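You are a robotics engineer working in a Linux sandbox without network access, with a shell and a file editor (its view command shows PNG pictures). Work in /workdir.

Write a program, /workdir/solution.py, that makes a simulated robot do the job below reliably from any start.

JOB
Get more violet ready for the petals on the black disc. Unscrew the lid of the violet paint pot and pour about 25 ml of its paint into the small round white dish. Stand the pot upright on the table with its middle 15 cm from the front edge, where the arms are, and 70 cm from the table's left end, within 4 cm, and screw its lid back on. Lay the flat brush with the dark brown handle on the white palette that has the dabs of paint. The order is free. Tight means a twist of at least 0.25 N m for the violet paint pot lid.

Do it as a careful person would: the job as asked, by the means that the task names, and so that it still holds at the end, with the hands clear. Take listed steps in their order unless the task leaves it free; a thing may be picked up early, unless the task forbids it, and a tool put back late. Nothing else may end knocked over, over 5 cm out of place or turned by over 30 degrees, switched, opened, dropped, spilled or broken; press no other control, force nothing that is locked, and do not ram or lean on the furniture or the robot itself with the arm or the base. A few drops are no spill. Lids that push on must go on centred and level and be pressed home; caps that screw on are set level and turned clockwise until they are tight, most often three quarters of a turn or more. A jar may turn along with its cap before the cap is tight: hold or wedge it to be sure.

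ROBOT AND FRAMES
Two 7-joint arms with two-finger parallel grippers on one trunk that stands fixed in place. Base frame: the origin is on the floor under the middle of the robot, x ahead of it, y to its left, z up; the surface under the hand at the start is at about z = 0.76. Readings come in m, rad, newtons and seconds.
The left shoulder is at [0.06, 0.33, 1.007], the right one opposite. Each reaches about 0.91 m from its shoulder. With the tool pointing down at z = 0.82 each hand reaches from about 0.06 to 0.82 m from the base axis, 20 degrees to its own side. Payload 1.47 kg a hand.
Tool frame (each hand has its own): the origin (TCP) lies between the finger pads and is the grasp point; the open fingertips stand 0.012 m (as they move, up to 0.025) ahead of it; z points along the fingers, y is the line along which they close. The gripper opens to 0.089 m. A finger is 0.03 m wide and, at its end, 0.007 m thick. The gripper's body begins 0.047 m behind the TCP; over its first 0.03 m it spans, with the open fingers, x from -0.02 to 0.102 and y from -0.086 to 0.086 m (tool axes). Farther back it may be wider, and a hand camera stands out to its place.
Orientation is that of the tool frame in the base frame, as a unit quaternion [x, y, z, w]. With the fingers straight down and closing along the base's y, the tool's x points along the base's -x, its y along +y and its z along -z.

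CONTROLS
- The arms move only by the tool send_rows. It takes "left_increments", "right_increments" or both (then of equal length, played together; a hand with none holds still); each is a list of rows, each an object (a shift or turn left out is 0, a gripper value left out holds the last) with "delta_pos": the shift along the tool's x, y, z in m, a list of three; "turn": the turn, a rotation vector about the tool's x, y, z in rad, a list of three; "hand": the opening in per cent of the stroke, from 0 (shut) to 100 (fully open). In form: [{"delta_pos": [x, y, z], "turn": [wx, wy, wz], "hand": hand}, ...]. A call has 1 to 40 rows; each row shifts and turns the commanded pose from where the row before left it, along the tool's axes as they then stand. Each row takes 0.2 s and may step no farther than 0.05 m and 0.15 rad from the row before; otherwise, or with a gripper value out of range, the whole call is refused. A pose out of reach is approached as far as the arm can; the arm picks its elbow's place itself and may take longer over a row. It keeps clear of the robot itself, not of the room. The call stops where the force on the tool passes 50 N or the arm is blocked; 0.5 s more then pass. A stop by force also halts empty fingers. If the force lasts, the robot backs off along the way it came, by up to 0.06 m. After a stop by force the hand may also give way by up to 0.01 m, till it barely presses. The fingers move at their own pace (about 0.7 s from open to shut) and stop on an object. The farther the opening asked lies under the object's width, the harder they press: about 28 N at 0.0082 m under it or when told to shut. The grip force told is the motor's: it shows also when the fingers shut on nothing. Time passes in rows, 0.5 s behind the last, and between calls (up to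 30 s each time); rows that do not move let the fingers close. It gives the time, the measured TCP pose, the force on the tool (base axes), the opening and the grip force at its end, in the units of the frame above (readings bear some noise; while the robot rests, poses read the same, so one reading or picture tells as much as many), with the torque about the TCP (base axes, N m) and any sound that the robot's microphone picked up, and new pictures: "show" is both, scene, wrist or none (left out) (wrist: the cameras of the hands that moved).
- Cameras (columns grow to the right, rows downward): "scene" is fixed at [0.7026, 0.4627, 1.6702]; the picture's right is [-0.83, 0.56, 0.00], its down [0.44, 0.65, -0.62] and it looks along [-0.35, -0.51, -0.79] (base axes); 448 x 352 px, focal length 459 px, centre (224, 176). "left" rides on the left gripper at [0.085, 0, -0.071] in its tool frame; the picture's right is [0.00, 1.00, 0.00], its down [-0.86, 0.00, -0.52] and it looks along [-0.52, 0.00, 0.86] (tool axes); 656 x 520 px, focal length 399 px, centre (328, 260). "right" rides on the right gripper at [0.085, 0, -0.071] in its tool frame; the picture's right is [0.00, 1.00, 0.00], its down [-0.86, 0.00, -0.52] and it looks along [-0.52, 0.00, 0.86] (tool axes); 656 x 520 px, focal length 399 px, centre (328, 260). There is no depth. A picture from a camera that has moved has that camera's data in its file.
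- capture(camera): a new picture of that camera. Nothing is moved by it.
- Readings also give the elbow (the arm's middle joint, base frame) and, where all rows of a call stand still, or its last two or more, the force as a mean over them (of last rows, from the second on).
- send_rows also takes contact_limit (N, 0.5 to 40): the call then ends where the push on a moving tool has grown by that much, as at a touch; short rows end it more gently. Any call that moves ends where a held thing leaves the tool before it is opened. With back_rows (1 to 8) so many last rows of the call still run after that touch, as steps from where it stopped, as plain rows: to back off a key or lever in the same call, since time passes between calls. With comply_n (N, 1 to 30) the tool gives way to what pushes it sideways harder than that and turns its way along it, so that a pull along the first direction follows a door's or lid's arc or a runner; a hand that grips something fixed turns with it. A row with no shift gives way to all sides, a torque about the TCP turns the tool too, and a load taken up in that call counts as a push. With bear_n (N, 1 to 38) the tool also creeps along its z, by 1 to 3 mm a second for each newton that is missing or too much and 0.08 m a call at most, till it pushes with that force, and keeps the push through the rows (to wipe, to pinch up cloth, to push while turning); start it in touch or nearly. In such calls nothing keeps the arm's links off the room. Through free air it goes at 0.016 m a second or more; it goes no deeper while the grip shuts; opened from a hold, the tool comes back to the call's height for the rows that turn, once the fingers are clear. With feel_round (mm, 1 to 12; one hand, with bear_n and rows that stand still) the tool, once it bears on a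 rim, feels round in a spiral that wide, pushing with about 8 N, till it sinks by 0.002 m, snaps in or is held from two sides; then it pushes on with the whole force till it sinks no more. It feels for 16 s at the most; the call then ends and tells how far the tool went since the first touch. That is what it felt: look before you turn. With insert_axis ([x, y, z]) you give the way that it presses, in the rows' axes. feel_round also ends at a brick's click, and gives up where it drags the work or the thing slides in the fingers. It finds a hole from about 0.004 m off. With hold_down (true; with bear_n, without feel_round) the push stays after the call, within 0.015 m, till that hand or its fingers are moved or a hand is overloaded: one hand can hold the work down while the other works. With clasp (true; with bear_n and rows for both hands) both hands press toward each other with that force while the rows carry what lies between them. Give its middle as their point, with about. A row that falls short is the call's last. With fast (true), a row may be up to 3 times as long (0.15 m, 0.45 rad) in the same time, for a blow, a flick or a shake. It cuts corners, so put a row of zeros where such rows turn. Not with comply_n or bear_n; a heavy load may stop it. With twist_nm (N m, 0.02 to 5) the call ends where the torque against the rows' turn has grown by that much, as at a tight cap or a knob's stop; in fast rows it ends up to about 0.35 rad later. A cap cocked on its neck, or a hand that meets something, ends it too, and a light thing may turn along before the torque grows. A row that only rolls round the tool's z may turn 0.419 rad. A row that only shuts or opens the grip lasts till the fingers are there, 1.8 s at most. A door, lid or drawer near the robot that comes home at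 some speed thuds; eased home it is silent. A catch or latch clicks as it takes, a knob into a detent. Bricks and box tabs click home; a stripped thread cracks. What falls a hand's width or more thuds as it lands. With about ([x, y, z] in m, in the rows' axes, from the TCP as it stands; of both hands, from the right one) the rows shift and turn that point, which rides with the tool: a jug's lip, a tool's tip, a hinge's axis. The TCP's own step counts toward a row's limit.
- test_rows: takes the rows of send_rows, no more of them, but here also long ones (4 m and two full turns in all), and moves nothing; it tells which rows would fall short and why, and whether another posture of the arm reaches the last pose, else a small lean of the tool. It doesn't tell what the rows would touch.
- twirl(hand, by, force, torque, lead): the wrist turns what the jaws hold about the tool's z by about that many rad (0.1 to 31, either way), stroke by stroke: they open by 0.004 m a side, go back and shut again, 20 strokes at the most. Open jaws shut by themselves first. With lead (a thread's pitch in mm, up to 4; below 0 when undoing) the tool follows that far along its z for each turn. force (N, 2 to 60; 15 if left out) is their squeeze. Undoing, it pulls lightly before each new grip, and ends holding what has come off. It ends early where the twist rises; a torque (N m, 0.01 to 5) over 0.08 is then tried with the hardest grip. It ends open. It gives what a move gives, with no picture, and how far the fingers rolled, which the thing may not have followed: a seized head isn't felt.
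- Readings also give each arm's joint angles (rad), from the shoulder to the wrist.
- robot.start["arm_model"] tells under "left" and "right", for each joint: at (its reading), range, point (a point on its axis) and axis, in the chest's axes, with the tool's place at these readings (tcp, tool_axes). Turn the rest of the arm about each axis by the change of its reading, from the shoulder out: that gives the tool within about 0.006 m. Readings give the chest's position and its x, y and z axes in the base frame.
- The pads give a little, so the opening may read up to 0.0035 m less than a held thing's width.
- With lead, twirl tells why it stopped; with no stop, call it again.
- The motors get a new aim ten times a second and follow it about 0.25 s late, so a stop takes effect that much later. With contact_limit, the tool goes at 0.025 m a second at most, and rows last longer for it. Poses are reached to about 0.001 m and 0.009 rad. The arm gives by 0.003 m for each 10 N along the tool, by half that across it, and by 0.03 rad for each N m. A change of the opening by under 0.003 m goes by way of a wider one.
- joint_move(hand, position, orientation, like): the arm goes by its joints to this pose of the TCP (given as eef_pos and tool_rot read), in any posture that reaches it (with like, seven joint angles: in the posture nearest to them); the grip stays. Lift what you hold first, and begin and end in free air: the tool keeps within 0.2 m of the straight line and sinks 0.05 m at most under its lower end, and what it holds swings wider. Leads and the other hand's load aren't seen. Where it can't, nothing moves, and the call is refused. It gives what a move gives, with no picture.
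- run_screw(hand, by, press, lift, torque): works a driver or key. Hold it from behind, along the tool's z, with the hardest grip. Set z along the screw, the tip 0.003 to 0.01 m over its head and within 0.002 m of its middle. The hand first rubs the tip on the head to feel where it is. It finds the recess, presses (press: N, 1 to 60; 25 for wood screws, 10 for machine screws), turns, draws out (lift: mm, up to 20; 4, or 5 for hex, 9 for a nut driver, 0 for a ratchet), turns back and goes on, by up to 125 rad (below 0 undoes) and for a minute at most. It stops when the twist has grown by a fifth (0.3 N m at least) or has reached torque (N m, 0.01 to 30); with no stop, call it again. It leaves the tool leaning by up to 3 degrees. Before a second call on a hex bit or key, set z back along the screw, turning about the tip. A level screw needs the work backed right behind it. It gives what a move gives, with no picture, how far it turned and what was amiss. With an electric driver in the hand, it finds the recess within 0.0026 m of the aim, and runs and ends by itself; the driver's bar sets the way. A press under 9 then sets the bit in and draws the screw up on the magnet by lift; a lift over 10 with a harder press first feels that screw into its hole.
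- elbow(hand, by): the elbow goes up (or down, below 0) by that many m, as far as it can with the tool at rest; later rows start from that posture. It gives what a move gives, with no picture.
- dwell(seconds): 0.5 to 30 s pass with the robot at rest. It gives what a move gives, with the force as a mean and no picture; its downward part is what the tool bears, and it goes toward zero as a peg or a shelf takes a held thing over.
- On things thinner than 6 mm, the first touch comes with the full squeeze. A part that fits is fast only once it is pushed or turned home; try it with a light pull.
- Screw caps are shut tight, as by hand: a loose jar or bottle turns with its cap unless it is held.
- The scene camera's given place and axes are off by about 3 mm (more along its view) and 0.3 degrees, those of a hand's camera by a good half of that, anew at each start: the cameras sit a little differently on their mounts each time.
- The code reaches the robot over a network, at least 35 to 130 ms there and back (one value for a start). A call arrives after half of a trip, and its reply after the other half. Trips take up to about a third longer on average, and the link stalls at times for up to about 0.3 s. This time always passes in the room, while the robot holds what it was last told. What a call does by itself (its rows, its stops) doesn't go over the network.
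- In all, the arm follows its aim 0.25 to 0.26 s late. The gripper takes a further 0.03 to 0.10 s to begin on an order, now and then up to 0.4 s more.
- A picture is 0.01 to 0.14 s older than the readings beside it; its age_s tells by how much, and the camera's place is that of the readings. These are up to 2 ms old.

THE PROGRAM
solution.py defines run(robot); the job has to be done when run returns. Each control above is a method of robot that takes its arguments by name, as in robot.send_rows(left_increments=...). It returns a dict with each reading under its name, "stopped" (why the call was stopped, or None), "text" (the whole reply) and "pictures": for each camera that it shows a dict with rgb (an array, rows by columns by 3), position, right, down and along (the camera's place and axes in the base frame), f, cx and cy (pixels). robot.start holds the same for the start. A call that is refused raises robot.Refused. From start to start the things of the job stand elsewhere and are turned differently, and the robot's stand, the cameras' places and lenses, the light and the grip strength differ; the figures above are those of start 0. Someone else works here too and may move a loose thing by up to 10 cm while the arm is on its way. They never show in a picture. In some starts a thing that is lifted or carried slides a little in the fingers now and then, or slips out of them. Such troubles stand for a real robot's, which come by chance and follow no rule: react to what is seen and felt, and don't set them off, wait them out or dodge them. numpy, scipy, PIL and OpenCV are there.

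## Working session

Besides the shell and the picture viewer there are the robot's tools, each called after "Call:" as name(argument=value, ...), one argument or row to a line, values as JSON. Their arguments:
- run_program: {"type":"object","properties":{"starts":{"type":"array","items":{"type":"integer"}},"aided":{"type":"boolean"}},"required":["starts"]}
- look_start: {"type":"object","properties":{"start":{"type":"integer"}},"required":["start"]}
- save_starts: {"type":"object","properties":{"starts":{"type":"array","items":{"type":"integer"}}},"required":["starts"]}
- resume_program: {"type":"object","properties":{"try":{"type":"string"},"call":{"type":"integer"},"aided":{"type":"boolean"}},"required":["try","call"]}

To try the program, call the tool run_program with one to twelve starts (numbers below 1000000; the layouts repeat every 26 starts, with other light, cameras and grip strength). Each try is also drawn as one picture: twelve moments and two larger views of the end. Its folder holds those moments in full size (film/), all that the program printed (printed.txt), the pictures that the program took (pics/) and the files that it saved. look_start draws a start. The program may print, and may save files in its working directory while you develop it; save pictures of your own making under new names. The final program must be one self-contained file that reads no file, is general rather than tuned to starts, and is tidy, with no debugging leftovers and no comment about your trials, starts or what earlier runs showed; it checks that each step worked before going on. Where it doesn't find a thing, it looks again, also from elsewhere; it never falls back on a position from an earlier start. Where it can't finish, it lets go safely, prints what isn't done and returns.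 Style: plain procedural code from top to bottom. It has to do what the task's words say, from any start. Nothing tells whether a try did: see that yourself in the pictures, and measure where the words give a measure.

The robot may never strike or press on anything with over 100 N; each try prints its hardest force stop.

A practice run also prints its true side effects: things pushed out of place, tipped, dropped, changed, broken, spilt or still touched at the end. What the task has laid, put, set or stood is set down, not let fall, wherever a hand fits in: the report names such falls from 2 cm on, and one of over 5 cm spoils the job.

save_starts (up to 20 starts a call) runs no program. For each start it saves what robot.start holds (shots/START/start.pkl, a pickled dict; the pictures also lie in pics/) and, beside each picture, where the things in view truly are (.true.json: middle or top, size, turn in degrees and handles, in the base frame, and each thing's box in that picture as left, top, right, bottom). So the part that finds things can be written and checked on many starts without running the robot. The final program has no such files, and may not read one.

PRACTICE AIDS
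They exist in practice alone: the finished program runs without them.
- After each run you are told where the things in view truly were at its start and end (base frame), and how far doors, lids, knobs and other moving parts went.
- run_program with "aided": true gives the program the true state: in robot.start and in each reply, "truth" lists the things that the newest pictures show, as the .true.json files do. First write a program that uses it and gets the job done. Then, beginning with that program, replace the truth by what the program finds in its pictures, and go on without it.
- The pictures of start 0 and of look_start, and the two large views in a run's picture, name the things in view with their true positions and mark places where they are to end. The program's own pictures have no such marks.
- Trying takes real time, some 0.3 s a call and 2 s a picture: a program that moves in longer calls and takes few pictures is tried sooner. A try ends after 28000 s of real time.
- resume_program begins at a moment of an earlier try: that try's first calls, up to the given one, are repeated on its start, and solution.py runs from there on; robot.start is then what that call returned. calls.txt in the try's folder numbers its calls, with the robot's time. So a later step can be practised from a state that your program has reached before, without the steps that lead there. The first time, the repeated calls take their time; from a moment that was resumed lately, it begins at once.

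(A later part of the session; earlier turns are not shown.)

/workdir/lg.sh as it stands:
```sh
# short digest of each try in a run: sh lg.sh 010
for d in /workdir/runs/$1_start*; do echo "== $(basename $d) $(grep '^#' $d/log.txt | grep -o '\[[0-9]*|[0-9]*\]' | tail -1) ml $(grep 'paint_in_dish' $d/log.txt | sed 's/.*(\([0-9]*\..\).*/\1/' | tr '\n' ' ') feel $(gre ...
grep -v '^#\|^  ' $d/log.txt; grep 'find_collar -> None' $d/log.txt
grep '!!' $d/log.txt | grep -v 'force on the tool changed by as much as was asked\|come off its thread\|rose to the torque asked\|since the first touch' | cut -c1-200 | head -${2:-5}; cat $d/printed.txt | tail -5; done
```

Call:
run_program(
  starts=[74,75,76,77,78,79,80,81,82,83,84,96],
)

```text
start 74: the program ran to its end; ended at 326 s after 112 calls; force stops 0; side effects: none; picture: runs/018_start74/film.png
truly, at the start (base frame, m): violet paint pot middle [0.42, 0.15, 0.795], turned -90.0 degrees; mixing dish middle [0.349, -0.076, 0.774], turned 31.0 degrees; craft table top [0.588, -0.05, 0.76], turned -90.0 degrees; brown flat brush middle [0.69, -0.092, 0.765], turned 121.0 degrees; paint palette middle [0.594, -0.247, 0.765], turned -89.0 degrees; violet paint pot lid middle [0.42, 0.15, 0.827], turned -90.0 degrees; half-painted disc middle [0.646, -0.069, 0.761], turned 12.0 degrees; brown flat brush bristles middle [0.645, -0.018, 0.766], turned to 0.2 degrees (shut 0.0, open 65.0); turntable plate middle [0.6, 0.28, 0.801], turned to -0.0 degrees (shut 0.0, open 360.0); rinse jar middle [0.67, -0.415, 0.805], turned -90.0 degrees; paint rag middle [0.537, -0.466, 0.761], its own corners [[0.456, -0.399, 0.761], [0.475, -0.546, 0.763], [0.617, -0.532, 0.767], [0.604, -0.386, 0.762]], 100% lying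 open; bouquet disc middle [0.69, 0.085, 0.761], turned -90.0 degrees
truly, at the end (base frame, m): violet paint pot middle [0.339, 0.05, 0.795], turned -97.0 degrees; mixing dish middle [0.349, -0.076, 0.774], turned 31.0 degrees; craft table top [0.588, -0.05, 0.76], turned -90.0 degrees; brown flat brush middle [0.591, -0.258, 0.766], turned 0.0 degrees; paint palette middle [0.594, -0.247, 0.765], turned -89.0 degrees; rinse jar middle [0.67, -0.415, 0.805], turned -90.0 degrees; brown flat brush bristles middle [0.677, -0.258, 0.767], turned to 0.2 degrees (shut 0.0, open 65.0); paint rag middle [0.537, -0.466, 0.761], its own corners [[0.456, -0.399, 0.761], [0.475, -0.546, 0.763], [0.617, -0.532, 0.767], [0.604, -0.386, 0.762]], 100% lying open; half-painted disc middle [0.647, -0.068, 0.761], turned 12.0 degrees; turntable plate middle [0.6, 0.28, 0.801], turned to -0.0 degrees (shut 0.0, open 360.0); blue round brush middle [0.805, -0.169, 0.764], turned -87.0 degrees; blue paint pot lid middle [0.891, -0.19, 0.827], turned -100.0 degrees
truly, parts that move: brown flat brush bristles turns from 0 (shut) to 65 (open) degrees: 0.2 at the start, 0.2 to 0.2 on the way, 0.2 at the end; turntable plate turns from 0 (shut) to 360 (open) degrees: -0 at the start, -0 to -0 on the way, -0 at the end; blue round brush bristles turns from 0 (shut) to 65 (open) degrees: 0.3 at the start, 0.3 to 0.3 on the way, 0.3 at the end; yellow wide brush bristles turns from 0 (shut) to 65 (open) degrees: 0.3 at the start, 0.3 to 0.3 on the way, 0.3 at the end

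start 75: the program ran to its end; ended at 318 s after 112 calls; force stops 0; side effects: none; picture: runs/018_start75/film.png
truly, at the start (base frame, m): violet paint pot middle [0.47, 0.15, 0.795], turned -90.0 degrees; mixing dish middle [0.394, -0.226, 0.774], turned -139.0 degrees; craft table top [0.638, -0.05, 0.76], turned -90.0 degrees; brown flat brush middle [0.74, -0.092, 0.765], turned 121.0 degrees; paint palette middle [0.644, -0.247, 0.765], turned -89.0 degrees; violet paint pot lid middle [0.47, 0.15, 0.827], turned -90.0 degrees; turntable plate middle [0.65, 0.28, 0.801], turned to -0.0 degrees (shut 0.0, open 360.0)
truly, at the end (base frame, m): violet paint pot middle [0.386, 0.049, 0.795], turned -95.0 degrees; mixing dish middle [0.394, -0.226, 0.774], turned -139.0 degrees; craft table top [0.638, -0.05, 0.76], turned -90.0 degrees; brown flat brush middle [0.632, -0.259, 0.766], turned 0.0 degrees; paint palette middle [0.644, -0.247, 0.765], turned -89.0 degrees; brown flat brush bristles middle [0.718, -0.258, 0.767], turned to 0.2 degrees (shut 0.0, open 65.0); rinse jar middle [0.72, -0.415, 0.805], turned -90.0 degrees; paint rag middle [0.587, -0.466, 0.761], its own corners [[0.506, -0.399, 0.761], [0.525, -0.546, 0.763], [0.667, -0.532, 0.767], [0.654, -0.386, 0.762]], 100% lying open; half-painted disc middle [0.698, -0.068, 0.761], turned 12.0 degrees; blue round brush middle [0.855, -0.169, 0.764], turned -87.0 degrees; brush pot middle [0.88, -0.47, 0.807], turned -90.0 degrees
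truly, parts that move: turntable plate turns from 0 (shut) to 360 (open) degrees: -0 at the start, -0 to -0 on the way, -0 at the end; brown flat brush bristles turns from 0 (shut) to 65 (open) degrees: 0.2 at the start, 0.2 to 0.2 on the way, 0.2 at the end; blue round brush bristles turns from 0 (shut) to 65 (open) degrees: 0.3 at the start, 0.3 to 0.3 on the way, 0.3 at the end; yellow wide brush bristles turns from 0 (shut) to 65 (open) degrees: 0.3 at the start, 0.3 to 0.3 on the way, 0.3 at the end

start 76: the program ran to its end; ended at 331 s after 112 calls; force stops 0; side effects: none; picture: runs/018_start76/film.png
truly, at the start (base frame, m): violet paint pot middle [0.42, 0.2, 0.795], turned -90.0 degrees; mixing dish middle [0.232, -0.017, 0.774], turned 177.0 degrees; craft table top [0.588, 0.0, 0.76], turned -90.0 degrees; brown flat brush middle [0.69, -0.042, 0.765], turned 121.0 degrees; paint palette middle [0.424, -0.161, 0.765], turned 90.0 degrees; violet paint pot lid middle [0.42, 0.2, 0.827], turned -90.0 degrees; turntable plate middle [0.6, 0.33, 0.801], turned to -0.0 degrees (shut 0.0, open 360.0); painting turntable middle [0.6, 0.33, 0.776], turned -90.0 degrees; yellow wide brush middle [0.56, 0.459, 0.765], turned 3.0 degrees; yellow wide brush bristles middle [0.653, 0.464, 0.766], turned to 0.3 degrees (shut 0.0, open 65.0); half-painted disc middle [0.646, -0.019, 0.761], turned 12.0 degrees; brown flat brush bristles middle [0.645, 0.032, 0.766], turned to 0.2 degrees (shut 0.0, open 65.0); old silver disc middle [0.54, 0.58, 0.761], turned -78.0 degrees
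truly, at the end (base frame, m): violet paint pot middle [0.341, 0.1, 0.795], turned -101.0 degrees; mixing dish middle [0.232, -0.017, 0.774], turned 177.0 degrees; craft table top [0.588, 0.0, 0.76], turned -90.0 degrees; brown flat brush middle [0.417, -0.141, 0.766], turned 0.0 degrees; paint palette middle [0.424, -0.161, 0.765], turned 90.0 degrees; brown flat brush bristles middle [0.503, -0.141, 0.767], turned to 0.2 degrees (shut 0.0, open 65.0); violet paint pot lid middle [0.341, 0.1, 0.827], turned -50.0 degrees; paint rag middle [0.537, -0.416, 0.761], its own corners [[0.456, -0.349, 0.761], [0.475, -0.496, 0.763], [0.617, -0.482, 0.767], [0.604, -0.336, 0.762]], 100% lying open; rinse jar middle [0.67, -0.365, 0.805], turned -90.0 degrees; half-painted disc middle [0.644, -0.02, 0.761], turned 12.0 degrees
truly, parts that move: turntable plate turns from 0 (shut) to 360 (open) degrees: -0 at the start, -0 to -0 on the way, -0 at the end; yellow wide brush bristles turns from 0 (shut) to 65 (open) degrees: 0.3 at the start, 0.3 to 0.3 on the way, 0.3 at the end; brown flat brush bristles turns from 0 (shut) to 65 (open) degrees: 0.2 at the start, 0.2 to 0.2 on the way, 0.2 at the end; blue round brush bristles turns from 0 (shut) to 65 (open) degrees: 0.3 at the start, 0.3 to 0.3 on the way, 0.3 at the end

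start 77: the program ran to its end; ended at 326 s after 112 calls; force stops 0; side effects: none; picture: runs/018_start77/film.png
truly, at the start (base frame, m): violet paint pot middle [0.42, 0.25, 0.795], turned -90.0 degrees; mixing dish middle [0.56, 0.202, 0.774], turned 4.0 degrees; craft table top [0.588, 0.05, 0.76], turned -90.0 degrees; brown flat brush middle [0.69, 0.008, 0.765], turned 121.0 degrees; paint palette middle [0.594, -0.147, 0.765], turned -89.0 degrees; violet paint pot lid middle [0.42, 0.25, 0.827], turned -90.0 degrees; half-painted disc middle [0.646, 0.031, 0.761], turned 12.0 degrees; brown flat brush bristles middle [0.645, 0.082, 0.766], turned to 0.2 degrees (shut 0.0, open 65.0); turntable plate middle [0.6, 0.38, 0.801], turned to -0.0 degrees (shut 0.0, open 360.0); painting turntable middle [0.6, 0.38, 0.776], turned -90.0 degrees
truly, at the end (base frame, m): violet paint pot middle [0.337, 0.15, 0.795], turned -104.0 degrees; mixing dish middle [0.56, 0.202, 0.774], turned 4.0 degrees; craft table top [0.588, 0.05, 0.76], turned -90.0 degrees; brown flat brush middle [0.586, -0.162, 0.766], turned 0.0 degrees; paint palette middle [0.594, -0.147, 0.765], turned -89.0 degrees; rinse jar middle [0.67, -0.315, 0.805], turned -90.0 degrees; brown flat brush bristles middle [0.673, -0.162, 0.767], turned to 0.2 degrees (shut 0.0, open 65.0); paint rag middle [0.537, -0.366, 0.761], its own corners [[0.456, -0.299, 0.761], [0.475, -0.446, 0.763], [0.617, -0.432, 0.767], [0.604, -0.286, 0.762]], 100% lying open; violet paint pot lid middle [0.337, 0.15, 0.827], turned -39.0 degrees; turntable plate middle [0.6, 0.38, 0.801], turned to -0.0 degrees (shut 0.0, open 360.0); half-painted disc middle [0.647, 0.032, 0.761],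 turned 12.0 degrees; blue round brush bristles middle [0.809, -0.154, 0.764], turned to 0.3 degrees (shut 0.0, open 65.0); blue round brush middle [0.805, -0.069, 0.764], turned -87.0 degrees; brush pot middle [0.83, -0.37, 0.807], turned -90.0 degrees
truly, parts that move: brown flat brush bristles turns from 0 (shut) to 65 (open) degrees: 0.2 at the start, 0.2 to 0.2 on the way, 0.2 at the end; turntable plate turns from 0 (shut) to 360 (open) degrees: -0 at the start, -0 to -0 on the way, -0 at the end; yellow wide brush bristles turns from 0 (shut) to 65 (open) degrees: 0.3 at the start, 0.3 to 0.3 on the way, 0.3 at the end; blue round brush bristles turns from 0 (shut) to 65 (open) degrees: 0.3 at the start, 0.3 to 0.3 on the way, 0.3 at the end; red liner brush bristles turns from 0 (shut) to 65 (open) degrees: 0.8 at the start, 0.8 to 0.8 on the way, 0.8 at the end

start 78: the program ran to its end; ended at 329 s after 113 calls; force stops 0; side effects: none; picture: runs/018_start78/film.png
truly, at the start (base frame, m): violet paint pot middle [0.42, 0.25, 0.795], turned -90.0 degrees; mixing dish middle [0.349, -0.11, 0.774], turned 146.0 degrees; craft table top [0.588, 0.05, 0.76], turned -90.0 degrees; brown flat brush middle [0.69, 0.008, 0.765], turned 121.0 degrees; paint palette middle [0.594, -0.147, 0.765], turned -89.0 degrees; violet paint pot lid middle [0.42, 0.25, 0.827], turned -90.0 degrees; turntable plate middle [0.6, 0.38, 0.801], turned to -0.0 degrees (shut 0.0, open 360.0); painting turntable middle [0.6, 0.38, 0.776], turned -90.0 degrees; half-painted disc middle [0.646, 0.031, 0.761], turned 12.0 degrees; yellow wide brush middle [0.56, 0.509, 0.765], turned 3.0 degrees; brown flat brush bristles middle [0.645, 0.082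, 0.766], turned to 0.2 degrees (shut 0.0, open 65.0)
truly, at the end (base frame, m): violet paint pot middle [0.337, 0.149, 0.795], turned -99.0 degrees; mixing dish middle [0.349, -0.11, 0.774], turned 146.0 degrees; craft table top [0.588, 0.05, 0.76], turned -90.0 degrees; brown flat brush middle [0.589, -0.164, 0.766], turned 2.0 degrees; paint palette middle [0.594, -0.147, 0.765], turned -89.0 degrees; rinse jar middle [0.67, -0.315, 0.805], turned -90.0 degrees; brown flat brush bristles middle [0.675, -0.16, 0.767], turned to 0.2 degrees (shut 0.0, open 65.0); paint rag middle [0.537, -0.366, 0.761], its own corners [[0.456, -0.299, 0.761], [0.475, -0.446, 0.763], [0.617, -0.432, 0.767], [0.604, -0.286, 0.762]], 100% lying open; violet paint pot lid middle [0.337, 0.149, 0.827], turned 12.0 degrees; turntable plate middle [0.6, 0.38, 0.801], turned to -0.0 degrees (shut 0.0, open 360.0); half-painted disc middle [0.648, 0.032, 0.761], turned 12.0 degrees; yellow wide brush middle [0.56, 0.509, 0.765], turned 3.0 degrees; blue round brush bristles middle [0.809, -0.154, 0.764], turned to 0.3 degrees (shut 0.0, open 65.0); painting turntable middle [0.6, 0.38, 0.776], turned -90.0 degrees; blue round brush middle [0.805, -0.069, 0.764], turned -87.0 degrees; blue paint pot lid middle [0.891, -0.09, 0.827], turned -100.0 degrees
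truly, parts that move: turntable plate turns from 0 (shut) to 360 (open) degrees: -0 at the start, -0 to -0 on the way, -0 at the end; brown flat brush bristles turns from 0 (shut) to 65 (open) degrees: 0.2 at the start, 0.2 to 0.2 on the way, 0.2 at the end; yellow wide brush bristles turns from 0 (shut) to 65 (open) degrees: 0.3 at the start, 0.3 to 0.3 on the way, 0.3 at the end; blue round brush bristles turns from 0 (shut) to 65 (open) degrees: 0.3 at the start, 0.3 to 0.3 on the way, 0.3 at the end

start 79: the program ran to its end; ended at 324 s after 112 calls; force stops 0; side effects: none; picture: runs/018_start79/film.png
truly, at the start (base frame, m): violet paint pot middle [0.42, 0.2, 0.795], turned -90.0 degrees; mixing dish middle [0.366, -0.1, 0.774], turned -100.0 degrees; craft table top [0.588, 0.0, 0.76], turned -90.0 degrees; brown flat brush middle [0.69, -0.042, 0.765], turned 121.0 degrees; paint palette middle [0.594, -0.197, 0.765], turned -89.0 degrees; violet paint pot lid middle [0.42, 0.2, 0.827], turned -90.0 degrees; turntable plate middle [0.6, 0.33, 0.801], turned to -0.0 degrees (shut 0.0, open 360.0); rinse jar middle [0.67, -0.365, 0.805], turned -90.0 degrees; paint rag middle [0.537, -0.416, 0.761], its own corners [[0.456, -0.349, 0.761], [0.475, -0.496, 0.763], [0.617, -0.482, 0.767], [0.604, -0.336, 0.762]], 100% lying open; painting turntable middle [0.6, 0.33, 0.776], turned -90.0 degrees; half-painted disc middle [0.646, -0.019, 0.761], turned 12.0 degrees; brown flat brush bristles middle [0.645, 0.032, 0.766], turned to 0.2 degrees (shut 0.0, open 65.0); yellow wide brush middle [0.56, 0.459, 0.765], turned 3.0 degrees; bouquet disc middle [0.69, 0.135, 0.761], turned -90.0 degrees
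truly, at the end (base frame, m): violet paint pot middle [0.338, 0.101, 0.795], turned -105.0 degrees; mixing dish middle [0.366, -0.1, 0.774], turned -100.0 degrees; craft table top [0.588, 0.0, 0.76], turned -90.0 degrees; brown flat brush middle [0.59, -0.21, 0.766], turned 0.0 degrees; paint palette middle [0.594, -0.197, 0.765], turned -89.0 degrees; rinse jar middle [0.67, -0.365, 0.805], turned -90.0 degrees; brown flat brush bristles middle [0.676, -0.209, 0.767], turned to 0.2 degrees (shut 0.0, open 65.0); paint rag middle [0.537, -0.416, 0.761], its own corners [[0.456, -0.349, 0.761], [0.475, -0.496, 0.763], [0.617, -0.482, 0.767], [0.604, -0.336, 0.762]], 100% lying open; half-painted disc middle [0.648, -0.018, 0.761], turned 12.0 degrees; violet paint pot lid middle [0.338, 0.101, 0.827], turned -46.0 degrees; blue round brush middle [0.805, -0.119, 0.764], turned -87.0 degrees; brush pot middle [0.83, -0.42, 0.807], turned -90.0 degrees
truly, parts that move: turntable plate turns from 0 (shut) to 360 (open) degrees: -0 at the start, -0 to -0 on the way, -0 at the end; brown flat brush bristles turns from 0 (shut) to 65 (open) degrees: 0.2 at the start, 0.2 to 0.2 on the way, 0.2 at the end; blue round brush bristles turns from 0 (shut) to 65 (open) degrees: 0.3 at the start, 0.3 to 0.3 on the way, 0.3 at the end

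start 80: the program ran to its end; ended at 328 s after 217 calls; force stops 0; side effects: flat brush was dropped, not set down; brown flat brush was let fall 18 cm into its place; picture: runs/018_start80/film.png
truly, at the start (base frame, m): violet paint pot middle [0.47, 0.15, 0.795], turned -90.0 degrees; mixing dish middle [0.366, -0.247, 0.774], turned 70.0 degrees; craft table top [0.638, -0.05, 0.76], turned -90.0 degrees; brown flat brush middle [0.74, -0.092, 0.765], turned 121.0 degrees; paint palette middle [0.644, -0.247, 0.765], turned -89.0 degrees; violet paint pot lid middle [0.47, 0.15, 0.827], turned -90.0 degrees; turntable plate middle [0.65, 0.28, 0.801], turned to -0.0 degrees (shut 0.0, open 360.0)
truly, at the end (base frame, m): violet paint pot middle [0.386, 0.052, 0.795], turned -89.0 degrees; mixing dish middle [0.366, -0.247, 0.774], turned 70.0 degrees; craft table top [0.638, -0.05, 0.76], turned -90.0 degrees; brown flat brush middle [0.693, -0.113, 0.771], turned 100.0 degrees; paint palette middle [0.644, -0.247, 0.765], turned -89.0 degrees; half-painted disc middle [0.698, -0.069, 0.761], turned 12.0 degrees; brown flat brush bristles middle [0.678, -0.029, 0.763], turned to -1.5 degrees (shut 0.0, open 65.0); blue round brush middle [0.855, -0.169, 0.764], turned -87.0 degrees; red liner brush middle [0.85, 0.018, 0.763], turned 86.0 degrees; bouquet disc middle [0.74, 0.085, 0.761], turned -90.0 degrees; black paint pot middle [0.965, -0.265, 0.795], turned -93.0 degrees; violet paint pot lid middle [0.386, 0.052, 0.827], turned -89.0 degrees; paint rag middle [0.587, -0.466, 0.761], its own corners [[0.506, -0.399, 0.761], [0.525, -0.546, 0.763], [0.667, -0.532, 0.767], [0.654, -0.386, 0.762]], 100% lying open;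 brush pot middle [0.88, -0.47, 0.807], turned -90.0 degrees
truly, parts that move: turntable plate turns from 0 (shut) to 360 (open) degrees: -0 at the start, -0 to -0 on the way, -0 at the end; brown flat brush bristles turns from 0 (shut) to 65 (open) degrees: 0.2 at the start, -4.1 to 0.2 on the way, -1.5 at the end; blue round brush bristles turns from 0 (shut) to 65 (open) degrees: 0.3 at the start, 0.3 to 0.3 on the way, 0.3 at the end; red liner brush bristles turns from 0 (shut) to 65 (open) degrees: 0.8 at the start, 0.8 to 0.8 on the way, 0.8 at the end

start 81: the program ran to its end; ended at 314 s after 112 calls; force stops 0; side effects: none; picture: runs/018_start81/film.png
truly, at the start (base frame, m): violet paint pot middle [0.42, 0.15, 0.795], turned -90.0 degrees; mixing dish middle [0.276, -0.138, 0.774], turned 134.0 degrees; craft table top [0.588, -0.05, 0.76], turned -90.0 degrees; brown flat brush middle [0.69, -0.092, 0.765], turned 121.0 degrees; paint palette middle [0.594, -0.247, 0.765], turned -89.0 degrees; violet paint pot lid middle [0.42, 0.15, 0.827], turned -90.0 degrees; turntable plate middle [0.6, 0.28, 0.801], turned to -0.0 degrees (shut 0.0, open 360.0); painting turntable middle [0.6, 0.28, 0.776], turned -90.0 degrees; yellow wide brush middle [0.56, 0.409, 0.765], turned 3.0 degrees; bouquet disc middle [0.69, 0.085, 0.761], turned -90.0 degrees; brown flat brush bristles middle [0.645, -0.018, 0.766], turned to 0.2 degrees (shut 0.0, open 65.0); half-painted disc middle [0.646, -0.069, 0.761], turned 12.0 degrees; yellow wide brush bristles middle [0.653, 0.414, 0.766], turned to 0.3 degrees (shut 0.0, open 65.0)
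truly, at the end (base frame, m): violet paint pot middle [0.339, 0.049, 0.795], turned -98.0 degrees; mixing dish middle [0.276, -0.138, 0.774], turned 134.0 degrees; craft table top [0.588, -0.05, 0.76], turned -90.0 degrees; brown flat brush middle [0.592, -0.258, 0.766], turned 0.0 degrees; paint palette middle [0.594, -0.247, 0.765], turned -89.0 degrees; rinse jar middle [0.67, -0.415, 0.805], turned -90.0 degrees; brown flat brush bristles middle [0.679, -0.258, 0.767], turned to 0.2 degrees (shut 0.0, open 65.0); paint rag middle [0.537, -0.466, 0.761], its own corners [[0.456, -0.399, 0.761], [0.475, -0.546, 0.763], [0.617, -0.531, 0.767], [0.604, -0.386, 0.762]], 100% lying open; yellow wide brush middle [0.56, 0.409, 0.765], turned 3.0 degrees; half-painted disc middle [0.648, -0.068, 0.761], turned 12.0 degrees; old silver disc middle [0.54, 0.53, 0.761], turned -78.0 degrees; turntable plate middle [0.6, 0.28, 0.801], turned to -0.0 degrees (shut 0.0, open 360.0); blue round brush middle [0.805, -0.168, 0.764], turned -87.0 degrees; blue paint pot lid middle [0.891, -0.19, 0.827], turned -100.0 degrees; painting turntable middle [0.6, 0.28, 0.776], turned -90.0 degrees; black paint pot lid middle [0.915, -0.265, 0.827], turned -93.0 degrees
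truly, parts that move: turntable plate turns from 0 (shut) to 360 (open) degrees: -0 at the start, -0 to -0 on the way, -0 at the end; brown flat brush bristles turns from 0 (shut) to 65 (open) degrees: 0.2 at the start, 0.2 to 0.2 on the way, 0.2 at the end; yellow wide brush bristles turns from 0 (shut) to 65 (open) degrees: 0.3 at the start, 0.3 to 0.3 on the way, 0.3 at the end; lamp head turns from -20 (shut) to 50 (open) degrees: 14 at the start, 14 to 14 on the way, 14 at the end; blue round brush bristles turns from 0 (shut) to 65 (open) degrees: 0.3 at the start, 0.3 to 0.3 on the way, 0.3 at the end

start 82: the program ran to its end; ended at 324 s after 113 calls; force stops 0; side effects: none; picture: runs/018_start82/film.png
truly, at the start (base frame, m): violet paint pot middle [0.42, 0.2, 0.795], turned -90.0 degrees; mixing dish middle [0.545, 0.154, 0.774], turned -24.0 degrees; craft table top [0.588, 0.0, 0.76], turned -90.0 degrees; brown flat brush middle [0.69, -0.042, 0.765], turned 121.0 degrees; paint palette middle [0.404, -0.15, 0.765], turned 132.0 degrees; violet paint pot lid middle [0.42, 0.2, 0.827], turned -90.0 degrees; turntable plate middle [0.6, 0.33, 0.801], turned to -0.0 degrees (shut 0.0, open 360.0); painting turntable middle [0.6, 0.33, 0.776], turned -90.0 degrees; yellow wide brush middle [0.56, 0.459, 0.765], turned 3.0 degrees; yellow wide brush bristles middle [0.653, 0.464, 0.766], turned to 0.3 degrees (shut 0.0, open 65.0); old silver disc middle [0.54, 0.58, 0.761], turned -78.0 degrees; half-painted disc middle [0.646, -0.019, 0.761], turned 12.0 degrees; bouquet disc middle [0.69, 0.135, 0.761], turned -90.0 degrees; brown flat brush bristles middle [0.645, 0.032, 0.766], turned to 0.2 degrees (shut 0.0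, open 65.0); stirring stick middle [0.77, 0.335, 0.761], turned -82.0 degrees
truly, at the end (base frame, m): violet paint pot middle [0.337, 0.098, 0.795], turned -103.0 degrees; mixing dish middle [0.545, 0.154, 0.774], turned -24.0 degrees; craft table top [0.588, 0.0, 0.76], turned -90.0 degrees; brown flat brush middle [0.385, -0.143, 0.766], turned 43.0 degrees; paint palette middle [0.404, -0.15, 0.765], turned 132.0 degrees; brown flat brush bristles middle [0.448, -0.085, 0.767], turned to 0.2 degrees (shut 0.0, open 65.0); violet paint pot lid middle [0.337, 0.098, 0.827], turned 1.0 degrees; yellow wide brush middle [0.56, 0.459, 0.765], turned 3.0 degrees; turntable plate middle [0.6, 0.33, 0.801], turned to -0.0 degrees (shut 0.0, open 360.0); old silver disc middle [0.54, 0.58, 0.761], turned -78.0 degrees; paint rag middle [0.537, -0.416, 0.761], its own corners [[0.456, -0.349, 0.761], [0.475, -0.496, 0.763], [0.617, -0.482, 0.767], [0.604, -0.336, 0.762]], 100% lying open; painting turntable middle [0.6, 0.33, 0.776], turned -90.0 degrees; rinse jar middle [0.67, -0.365, 0.805], turned -90.0 degrees
truly, parts that move: turntable plate turns from 0 (shut) to 360 (open) degrees: -0 at the start, -0 to -0 on the way, -0 at the end; yellow wide brush bristles turns from 0 (shut) to 65 (open) degrees: 0.3 at the start, 0.3 to 0.3 on the way, 0.3 at the end; brown flat brush bristles turns from 0 (shut) to 65 (open) degrees: 0.2 at the start, 0.2 to 0.2 on the way, 0.2 at the end; blue round brush bristles turns from 0 (shut) to 65 (open) degrees: 0.3 at the start, 0.3 to 0.3 on the way, 0.3 at the end

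start 83: the program ran to its end; ended at 340 s after 112 calls; force stops 0; side effects: none; picture: runs/018_start83/film.png
truly, at the start (base frame, m): violet paint pot middle [0.47, 0.2, 0.795], turned -90.0 degrees; mixing dish middle [0.283, 0.065, 0.774], turned -64.0 degrees; craft table top [0.638, 0.0, 0.76], turned -90.0 degrees; brown flat brush middle [0.74, -0.042, 0.765], turned 121.0 degrees; paint palette middle [0.644, -0.197, 0.765], turned -89.0 degrees; violet paint pot lid middle [0.47, 0.2, 0.827], turned -90.0 degrees; turntable plate middle [0.65, 0.33, 0.801], turned to -0.0 degrees (shut 0.0, open 360.0); painting turntable middle [0.65, 0.33, 0.776], turned -90.0 degrees
truly, at the end (base frame, m): violet paint pot middle [0.388, 0.1, 0.795], turned -91.0 degrees; mixing dish middle [0.283, 0.065, 0.774], turned -64.0 degrees; craft table top [0.638, 0.0, 0.76], turned -90.0 degrees; brown flat brush middle [0.635, -0.213, 0.766], turned 3.0 degrees; paint palette middle [0.645, -0.197, 0.765], turned -89.0 degrees; rinse jar middle [0.72, -0.365, 0.805], turned -90.0 degrees; brown flat brush bristles middle [0.721, -0.208, 0.767], turned to 0.2 degrees (shut 0.0, open 65.0); paint rag middle [0.587, -0.416, 0.761], its own corners [[0.506, -0.349, 0.761], [0.525, -0.496, 0.763], [0.667, -0.482, 0.767], [0.654, -0.336, 0.762]], 100% lying open; half-painted disc middle [0.698, -0.017, 0.761], turned 12.0 degrees; violet paint pot lid middle [0.388, 0.1, 0.827], turned 134.0 degrees; blue round brush middle [0.855, -0.119, 0.764], turned -87.0 degrees; blue paint pot lid middle [0.941, -0.14, 0.827], turned -100.0 degrees; brush pot middle [0.88, -0.42, 0.807], turned -90.0 degrees
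truly, parts that move: turntable plate turns from 0 (shut) to 360 (open) degrees: -0 at the start, -0 to -0 on the way, -0 at the end; brown flat brush bristles turns from 0 (shut) to 65 (open) degrees: 0.2 at the start, 0.2 to 0.2 on the way, 0.2 at the end; blue round brush bristles turns from 0 (shut) to 65 (open) degrees: 0.3 at the start, 0.3 to 0.3 on the way, 0.3 at the end

start 84: the program ran to its end; ended at 320 s after 112 calls; force stops 0; side effects: none; picture: runs/018_start84/film.png
truly, at the start (base frame, m): violet paint pot middle [0.42, 0.2, 0.795], turned -90.0 degrees; mixing dish middle [0.388, -0.199, 0.774], turned 173.0 degrees; craft table top [0.588, 0.0, 0.76], turned -90.0 degrees; brown flat brush middle [0.69, -0.042, 0.765], turned 121.0 degrees; paint palette middle [0.594, -0.197, 0.765], turned -89.0 degrees; violet paint pot lid middle [0.42, 0.2, 0.827], turned -90.0 degrees; turntable plate middle [0.6, 0.33, 0.801], turned to -0.0 degrees (shut 0.0, open 360.0); painting turntable middle [0.6, 0.33, 0.776], turned -90.0 degrees; paint rag middle [0.537, -0.416, 0.761], its own corners [[0.456, -0.349, 0.761], [0.475, -0.496, 0.763], [0.617, -0.482, 0.767], [0.604, -0.336, 0.762]], 100% lying open; half-painted disc middle [0.646, -0.019, 0.761], turned 12.0 degrees; rinse jar middle [0.67, -0.365, 0.805], turned -90.0 degrees; yellow wide brush middle [0.56, 0.459, 0.765], turned 3.0 degrees; brown flat brush bristles middle [0.645, 0.032, 0.766], turned to 0.2 degrees (shut 0.0, open 65.0); bouquet disc middle [0.69, 0.135, 0.761], turned -90.0 degrees
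truly, at the end (base frame, m): violet paint pot middle [0.339, 0.1, 0.795], turned -90.0 degrees; mixing dish middle [0.388, -0.199, 0.774], turned 173.0 degrees; craft table top [0.588, 0.0, 0.76], turned -90.0 degrees; brown flat brush middle [0.589, -0.212, 0.766], turned 2.0 degrees; paint palette middle [0.594, -0.197, 0.765], turned -89.0 degrees; rinse jar middle [0.67, -0.365, 0.805], turned -90.0 degrees; brown flat brush bristles middle [0.675, -0.209, 0.767], turned to 0.2 degrees (shut 0.0, open 65.0); paint rag middle [0.537, -0.416, 0.761], its own corners [[0.456, -0.349, 0.761], [0.475, -0.496, 0.763], [0.617, -0.482, 0.767], [0.604, -0.336, 0.762]], 100% lying open; half-painted disc middle [0.648, -0.019, 0.761], turned 12.0 degrees; yellow wide brush middle [0.56, 0.459, 0.765], turned 3.0 degrees; turntable plate middle [0.6, 0.33, 0.801], turned to -0.0 degrees (shut 0.0, open 360.0); blue round brush bristles middle [0.809, -0.204, 0.764], turned to 0.3 degrees (shut 0.0, open 65.0); violet paint pot lid middle [0.339, 0.1, 0.827], turned -50.0 degrees; blue round brush middle [0.805, -0.119, 0.764], turned -87.0 degrees; old silver disc middle [0.54, 0.58, 0.761], turned -78.0 degrees; blue paint pot lid middle [0.891, -0.14, 0.827], turned -100.0 degrees
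truly, parts that move: turntable plate turns from 0 (shut) to 360 (open) degrees: -0 at the start, -0 to -0 on the way, -0 at the end; brown flat brush bristles turns from 0 (shut) to 65 (open) degrees: 0.2 at the start, 0.2 to 0.2 on the way, 0.2 at the end; lamp head turns from -20 (shut) to 50 (open) degrees: 14 at the start, 14 to 14 on the way, 14 at the end; blue round brush bristles turns from 0 (shut) to 65 (open) degrees: 0.3 at the start, 0.3 to 0.3 on the way, 0.3 at the end

start 96: the program ran to its end; ended at 331 s after 112 calls; force stops 0; side effects: none; picture: runs/018_start96/film.png
truly, at the start (base frame, m): violet paint pot middle [0.47, 0.2, 0.795], turned -90.0 degrees; mixing dish middle [0.307, -0.056, 0.774], turned 90.0 degrees; craft table top [0.638, 0.0, 0.76], turned -90.0 degrees; brown flat brush middle [0.74, -0.042, 0.765], turned 121.0 degrees; paint palette middle [0.644, -0.197, 0.765], turned -89.0 degrees; violet paint pot lid middle [0.47, 0.2, 0.827], turned -90.0 degrees; turntable plate middle [0.65, 0.33, 0.801], turned to -0.0 degrees (shut 0.0, open 360.0); painting turntable middle [0.65, 0.33, 0.776], turned -90.0 degrees; yellow wide brush middle [0.61, 0.459, 0.765], turned 3.0 degrees
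truly, at the end (base frame, m): violet paint pot middle [0.39, 0.096, 0.795], turned -101.0 degrees; mixing dish middle [0.307, -0.056, 0.774], turned 90.0 degrees; craft table top [0.638, 0.0, 0.76], turned -90.0 degrees; brown flat brush middle [0.64, -0.216, 0.766], turned 0.0 degrees; paint palette middle [0.646, -0.197, 0.765], turned -89.0 degrees; rinse jar middle [0.72, -0.365, 0.805], turned -90.0 degrees; brown flat brush bristles middle [0.726, -0.216, 0.767], turned to 0.2 degrees (shut 0.0, open 65.0); paint rag middle [0.587, -0.416, 0.761], its own corners [[0.506, -0.349, 0.761], [0.525, -0.496, 0.763], [0.667, -0.482, 0.767], [0.654, -0.336, 0.762]], 100% lying open; half-painted disc middle [0.698, -0.018, 0.761], turned 12.0 degrees; violet paint pot lid middle [0.39, 0.096, 0.827], turned -59.0 degrees; blue round brush middle [0.855, -0.119, 0.764], turned -87.0 degrees; brush pot middle [0.88, -0.42, 0.807], turned -90.0 degrees
truly, parts that move: turntable plate turns from 0 (shut) to 360 (open) degrees: -0 at the start, -0 to -0 on the way, -0 at the end; brown flat brush bristles turns from 0 (shut) to 65 (open) degrees: 0.2 at the start, 0.2 to 0.2 on the way, 0.2 at the end; blue round brush bristles turns from 0 (shut) to 65 (open) degrees: 0.3 at the start, 0.3 to 0.3 on the way, 0.3 at the end
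```

```bash
cd /workdir; sh lg.sh 018 3 | cut -c1-210
```

```text
== 018_start74 [326|1339] ml 13.9 18.4 26.0  feel [-0.0005, 0.0043, -0.0044]   (5.4280 off) (4.5730 tight) down 0.784 0.8408 
== 018_start75 [318|1300] ml 13.6 17.3 25.3  feel [-0.0026, -0.001, 0.0012]   (5.4280 off) (4.5380 tight) down 0.7841 0.839 
#17 [38|107] shift<travel R[0.7376, -0.0934, 0.9113] az-60 q4 0.38 q7 -1.87 w0.0088 F1 !! right hand out of reach, approached as far as the arm can: row 3 (row 3: the arm is stretched; short by 0.009 
== 018_start76 [331|1375] ml 12.7 20.4 24.9  feel [-0.0027, 0.0015, -0.005]   (5.6030 off) (4.5730 tight) down 0.784 0.8402 
== 018_start77 [326|1401] ml 13.1 19.1 23.9  feel [-0.0028, 0.0012, -0.0051]   (5.7770 off) (4.7650 tight) down 0.784 0.8398 
== 018_start78 [329|1341] ml 13.2 18.8 24.7  feel [-0.0043, 0.0012, -0.0046]   (6.6500 off) (4.3630 tight) down 0.7842 0.8382 
#17 [39|110] shift<travel R[0.6872, 0.0068, 0.9086] az-60 q4 0.37 q7 -1.64 w0.009 F0 !! right hand out of reach, approached as far as the arm can: row 2 (row 2: the arm is stretched; short by 0.011 
== 018_start79 [324|1361] ml 12.7 15.8 26.2  feel [0.0001, 0.0027, -0.0063]   (5.6030 off) (4.3460 tight) down 0.7839 0.8413 
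#9 [28|75] travel<pick_brush R[0.6853, -0.0467, 0.8902] az-57 q4 0.89 q7 -1.32 w0.0251 F1 !! right hand out of reach, approached as far as the arm can: row 10 (row 10: joint 1 at its end (1 is at the 
#17 [40|112] shift<travel R[0.6893, -0.0421, 0.858] az-57 q4 0.89 q7 -1.32 w0.0087 F1 !! right hand out of reach, approached as far as the arm can: row 1 (row 1: joint 1 at its end (1 is at the shoul
== 018_start80 [328|652] ml  feel   down 0.8381 0.8366 0.8375 0.8375 0.8385 
Not done (lay brush): the palette is not to be seen
Not done (hand over): the pot could not be passed from hand to hand
Not done (lay brush): the brush would not stay on the palette
#18 [42|118] travel<overlook R[0.722, -0.1334, 0.9424] az-75 q4 -0.07 q7 -1.55 w0.0089 F1 !! right hand out of reach, approached as far as the arm can: row 6 (row 6: joint 4 at its end (1 is at the sh
#20 [44|124] travel<overlook R[0.7195, -0.1332, 0.9468] az-76 q4 -0.08 q7 -1.53 w0.0089 F1 !! right hand out of reach, approached as far as the arm can: row 2 (row 2: joint 4 at its end (1 is at the s
#22 [46|131] travel<overlook R[0.7183, -0.1339, 0.9475] az-76 q4 -0.07 q7 -1.53 w0.0089 F1 !! right hand out of reach, approached as far as the arm can: row 1 (row 1: joint 4 at its end (1 is at the s
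== 018_start81 [314|1360] ml 11.9 19.3 24.3  feel [-0.0017, -0.0002, -0.005]   (6.3010 off) (4.5380 tight) down 0.7841 0.8411 
== 018_start82 [324|1345] ml 11.8 15.8 25.0  feel [0.0047, -0.0017, -0.0032]   (6.4750 off) (4.3630 tight) down 0.7841 0.8411 
#4 [5|14] survey L[0.4064, 0.6885, 1.1063] az72 q4 1.25 q7 3.06 w0.0887 F0 !! left hand out of reach, approached as far as the arm can: row 4 (row 4: joint 1, 7 at its end (1 is at the sho
== 018_start83 [340|1427] ml 13.2 19.1 24.3  feel [-0.0022, 0.0032, -0.0051]   (8.7440 off) (4.3630 tight) down 0.7841 0.8382 
== 018_start84 [320|1337] ml 13.1 17.1 24.7  feel [-0.0029, 0.0018, -0.0049]   (5.6030 off) (4.7650 tight) down 0.7841 0.8391 
== 018_start96 [331|1361] ml 13.9 22.1 23.3  feel [-0.0019, -0.0004, 0.0013]   (5.4280 off) (4.5200 tight) down 0.784 0.8396 
```

```bash
cd /workdir && grep -v '^  ' runs/018_start80/log.txt | sed -n 9,42p | cut -c1-215
```

```text
#9 [29|85] travel<pick_brush R[0.7405, -0.0932, 0.833] az-60 q4 0.75 q7 -1.96 w0.0249 F2
#10 pic right
#11 [32|91] pick_brush<lay_brush R[0.7397, -0.0933, 0.8057] az-60 q4 0.80 q7 -1.97 w0.0249 F0
#12 [34|94] touch<pick_brush R[0.74, -0.0935, 0.7871] az-60 q4 0.81 q7 -1.97 w0.0249 F1 !! stopped in row 7 (right hand): the force on the tool changed by as much as was asked; the commanded pose now l
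#13 [35|97] grip<pick_brush R[0.7405, -0.0939, 0.7869] az-60 q4 0.80 q7 -1.97 w0.0152 F1
#14 [36|100] touch<pick_brush R[0.7407, -0.0938, 0.7868] az-60 q4 0.79 q7 -1.97 w0.0152 F1 !! stopped in row 3 (right hand): the force on the tool changed by as much as was asked; the commanded pose now l
#15 [37|102] grip<pick_brush R[0.7403, -0.0945, 0.787] az-60 q4 0.81 q7 -1.97 w0.0089 F1
#16 [39|108] shift<pick_brush R[0.7402, -0.0936, 0.8557] az-59 q4 0.72 q7 -1.94 w0.0089 F1
#17 [40|112] shift<travel R[0.7374, -0.0947, 0.9212] az-59 q4 0.38 q7 -1.87 w0.0089 F1
#18 [42|118] travel<overlook R[0.722, -0.1334, 0.9424] az-75 q4 -0.07 q7 -1.55 w0.0089 F1 !! right hand out of reach, approached as far as the arm can: row 6 (row 6: joint 4 at its end (1 is at the shoul
#19 pic right
#20 [44|124] travel<overlook R[0.7195, -0.1332, 0.9468] az-76 q4 -0.08 q7 -1.53 w0.0089 F1 !! right hand out of reach, approached as far as the arm can: row 2 (row 2: joint 4 at its end (1 is at the shoul
#21 pic right
#22 [46|131] travel<overlook R[0.7183, -0.1339, 0.9475] az-76 q4 -0.07 q7 -1.53 w0.0089 F1 !! right hand out of reach, approached as far as the arm can: row 1 (row 1: joint 4 at its end (1 is at the shoul
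#23 pic right
#24 [48|138] travel<overlook R[0.7129, -0.1275, 0.9548] az-78 q4 -0.06 q7 -1.49 w0.0089 F1 !! right hand out of reach, approached as far as the arm can: row 2 (row 2: joint 4 at its end (1 is at the shoul
#25 pic right
#26 [50|145] travel<overlook R[0.7117, -0.1305, 0.9572] az-79 q4 -0.06 q7 -1.48 w0.0089 F1 !! right hand out of reach, approached as far as the arm can: row 2 (row 2: joint 4 at its end (1 is at the shoul
#27 pic right
#28 [52|150] travel<overlook R[0.7083, -0.1274, 0.9605] az-79 q4 -0.06 q7 -1.46 w0.0089 F1 !! right hand out of reach, approached as far as the arm can: row 2 (row 2: joint 4 at its end (1 is at the shoul
#29 pic right
#30 [54|157] travel<overlook R[0.7068, -0.1279, 0.9625] az-80 q4 -0.07 q7 -1.45 w0.0089 F1 !! right hand out of reach, approached as far as the arm can: row 1 (row 1: joint 4 at its end (1 is at the shoul
#31 pic right
#32 [56|164] travel<overlook R[0.7053, -0.1272, 0.9646] az-80 q4 -0.06 q7 -1.44 w0.0089 F1 !! right hand out of reach, approached as far as the arm can: row 1 (row 1: joint 4 at its end (1 is at the shoul
#33 pic right
#34 [58|171] travel<overlook R[0.7002, -0.1209, 0.9712] az-82 q4 -0.05 q7 -1.41 w0.0089 F1 !! right hand out of reach, approached as far as the arm can: row 2 (row 2: joint 4 at its end (1 is at the shoul
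#35 pic right
#36 [60|180] travel<overlook R[0.6994, -0.125, 0.9724] az-83 q4 -0.05 q7 -1.40 w0.0089 F1 !! right hand out of reach, approached as far as the arm can: row 2 (row 2: joint 4 at its end (1 is at the shoul
#37 pic right
#38 [62|186] travel<overlook R[0.6968, -0.1209, 0.9747] az-83 q4 -0.05 q7 -1.38 w0.0089 F1 !! right hand out of reach, approached as far as the arm can: row 2 (row 2: joint 4 at its end (1 is at the shoul
#39 pic right
Not done (lay brush): the palette is not to be seen
#40 [65|193] travel<hand_over R[0.6951, -0.1217, 0.9765] az-85 q4 -0.08 q7 -1.35 w0.0886 F0 !! right hand out of reach, approached as far as the arm can: row 3 (row 3: joint 4 at its end (1 is at the shoul heard: th
#41 [66|198] hand_over<attempt R[0.6955, -0.1208, 0.9764] az-84 q4 -0.07 q7 -1.36 w0.0886 F1 !! right hand out of reach, approached as far as the arm can: row 2 (row 2: joint 4 at its end (1 is at the shoul
```

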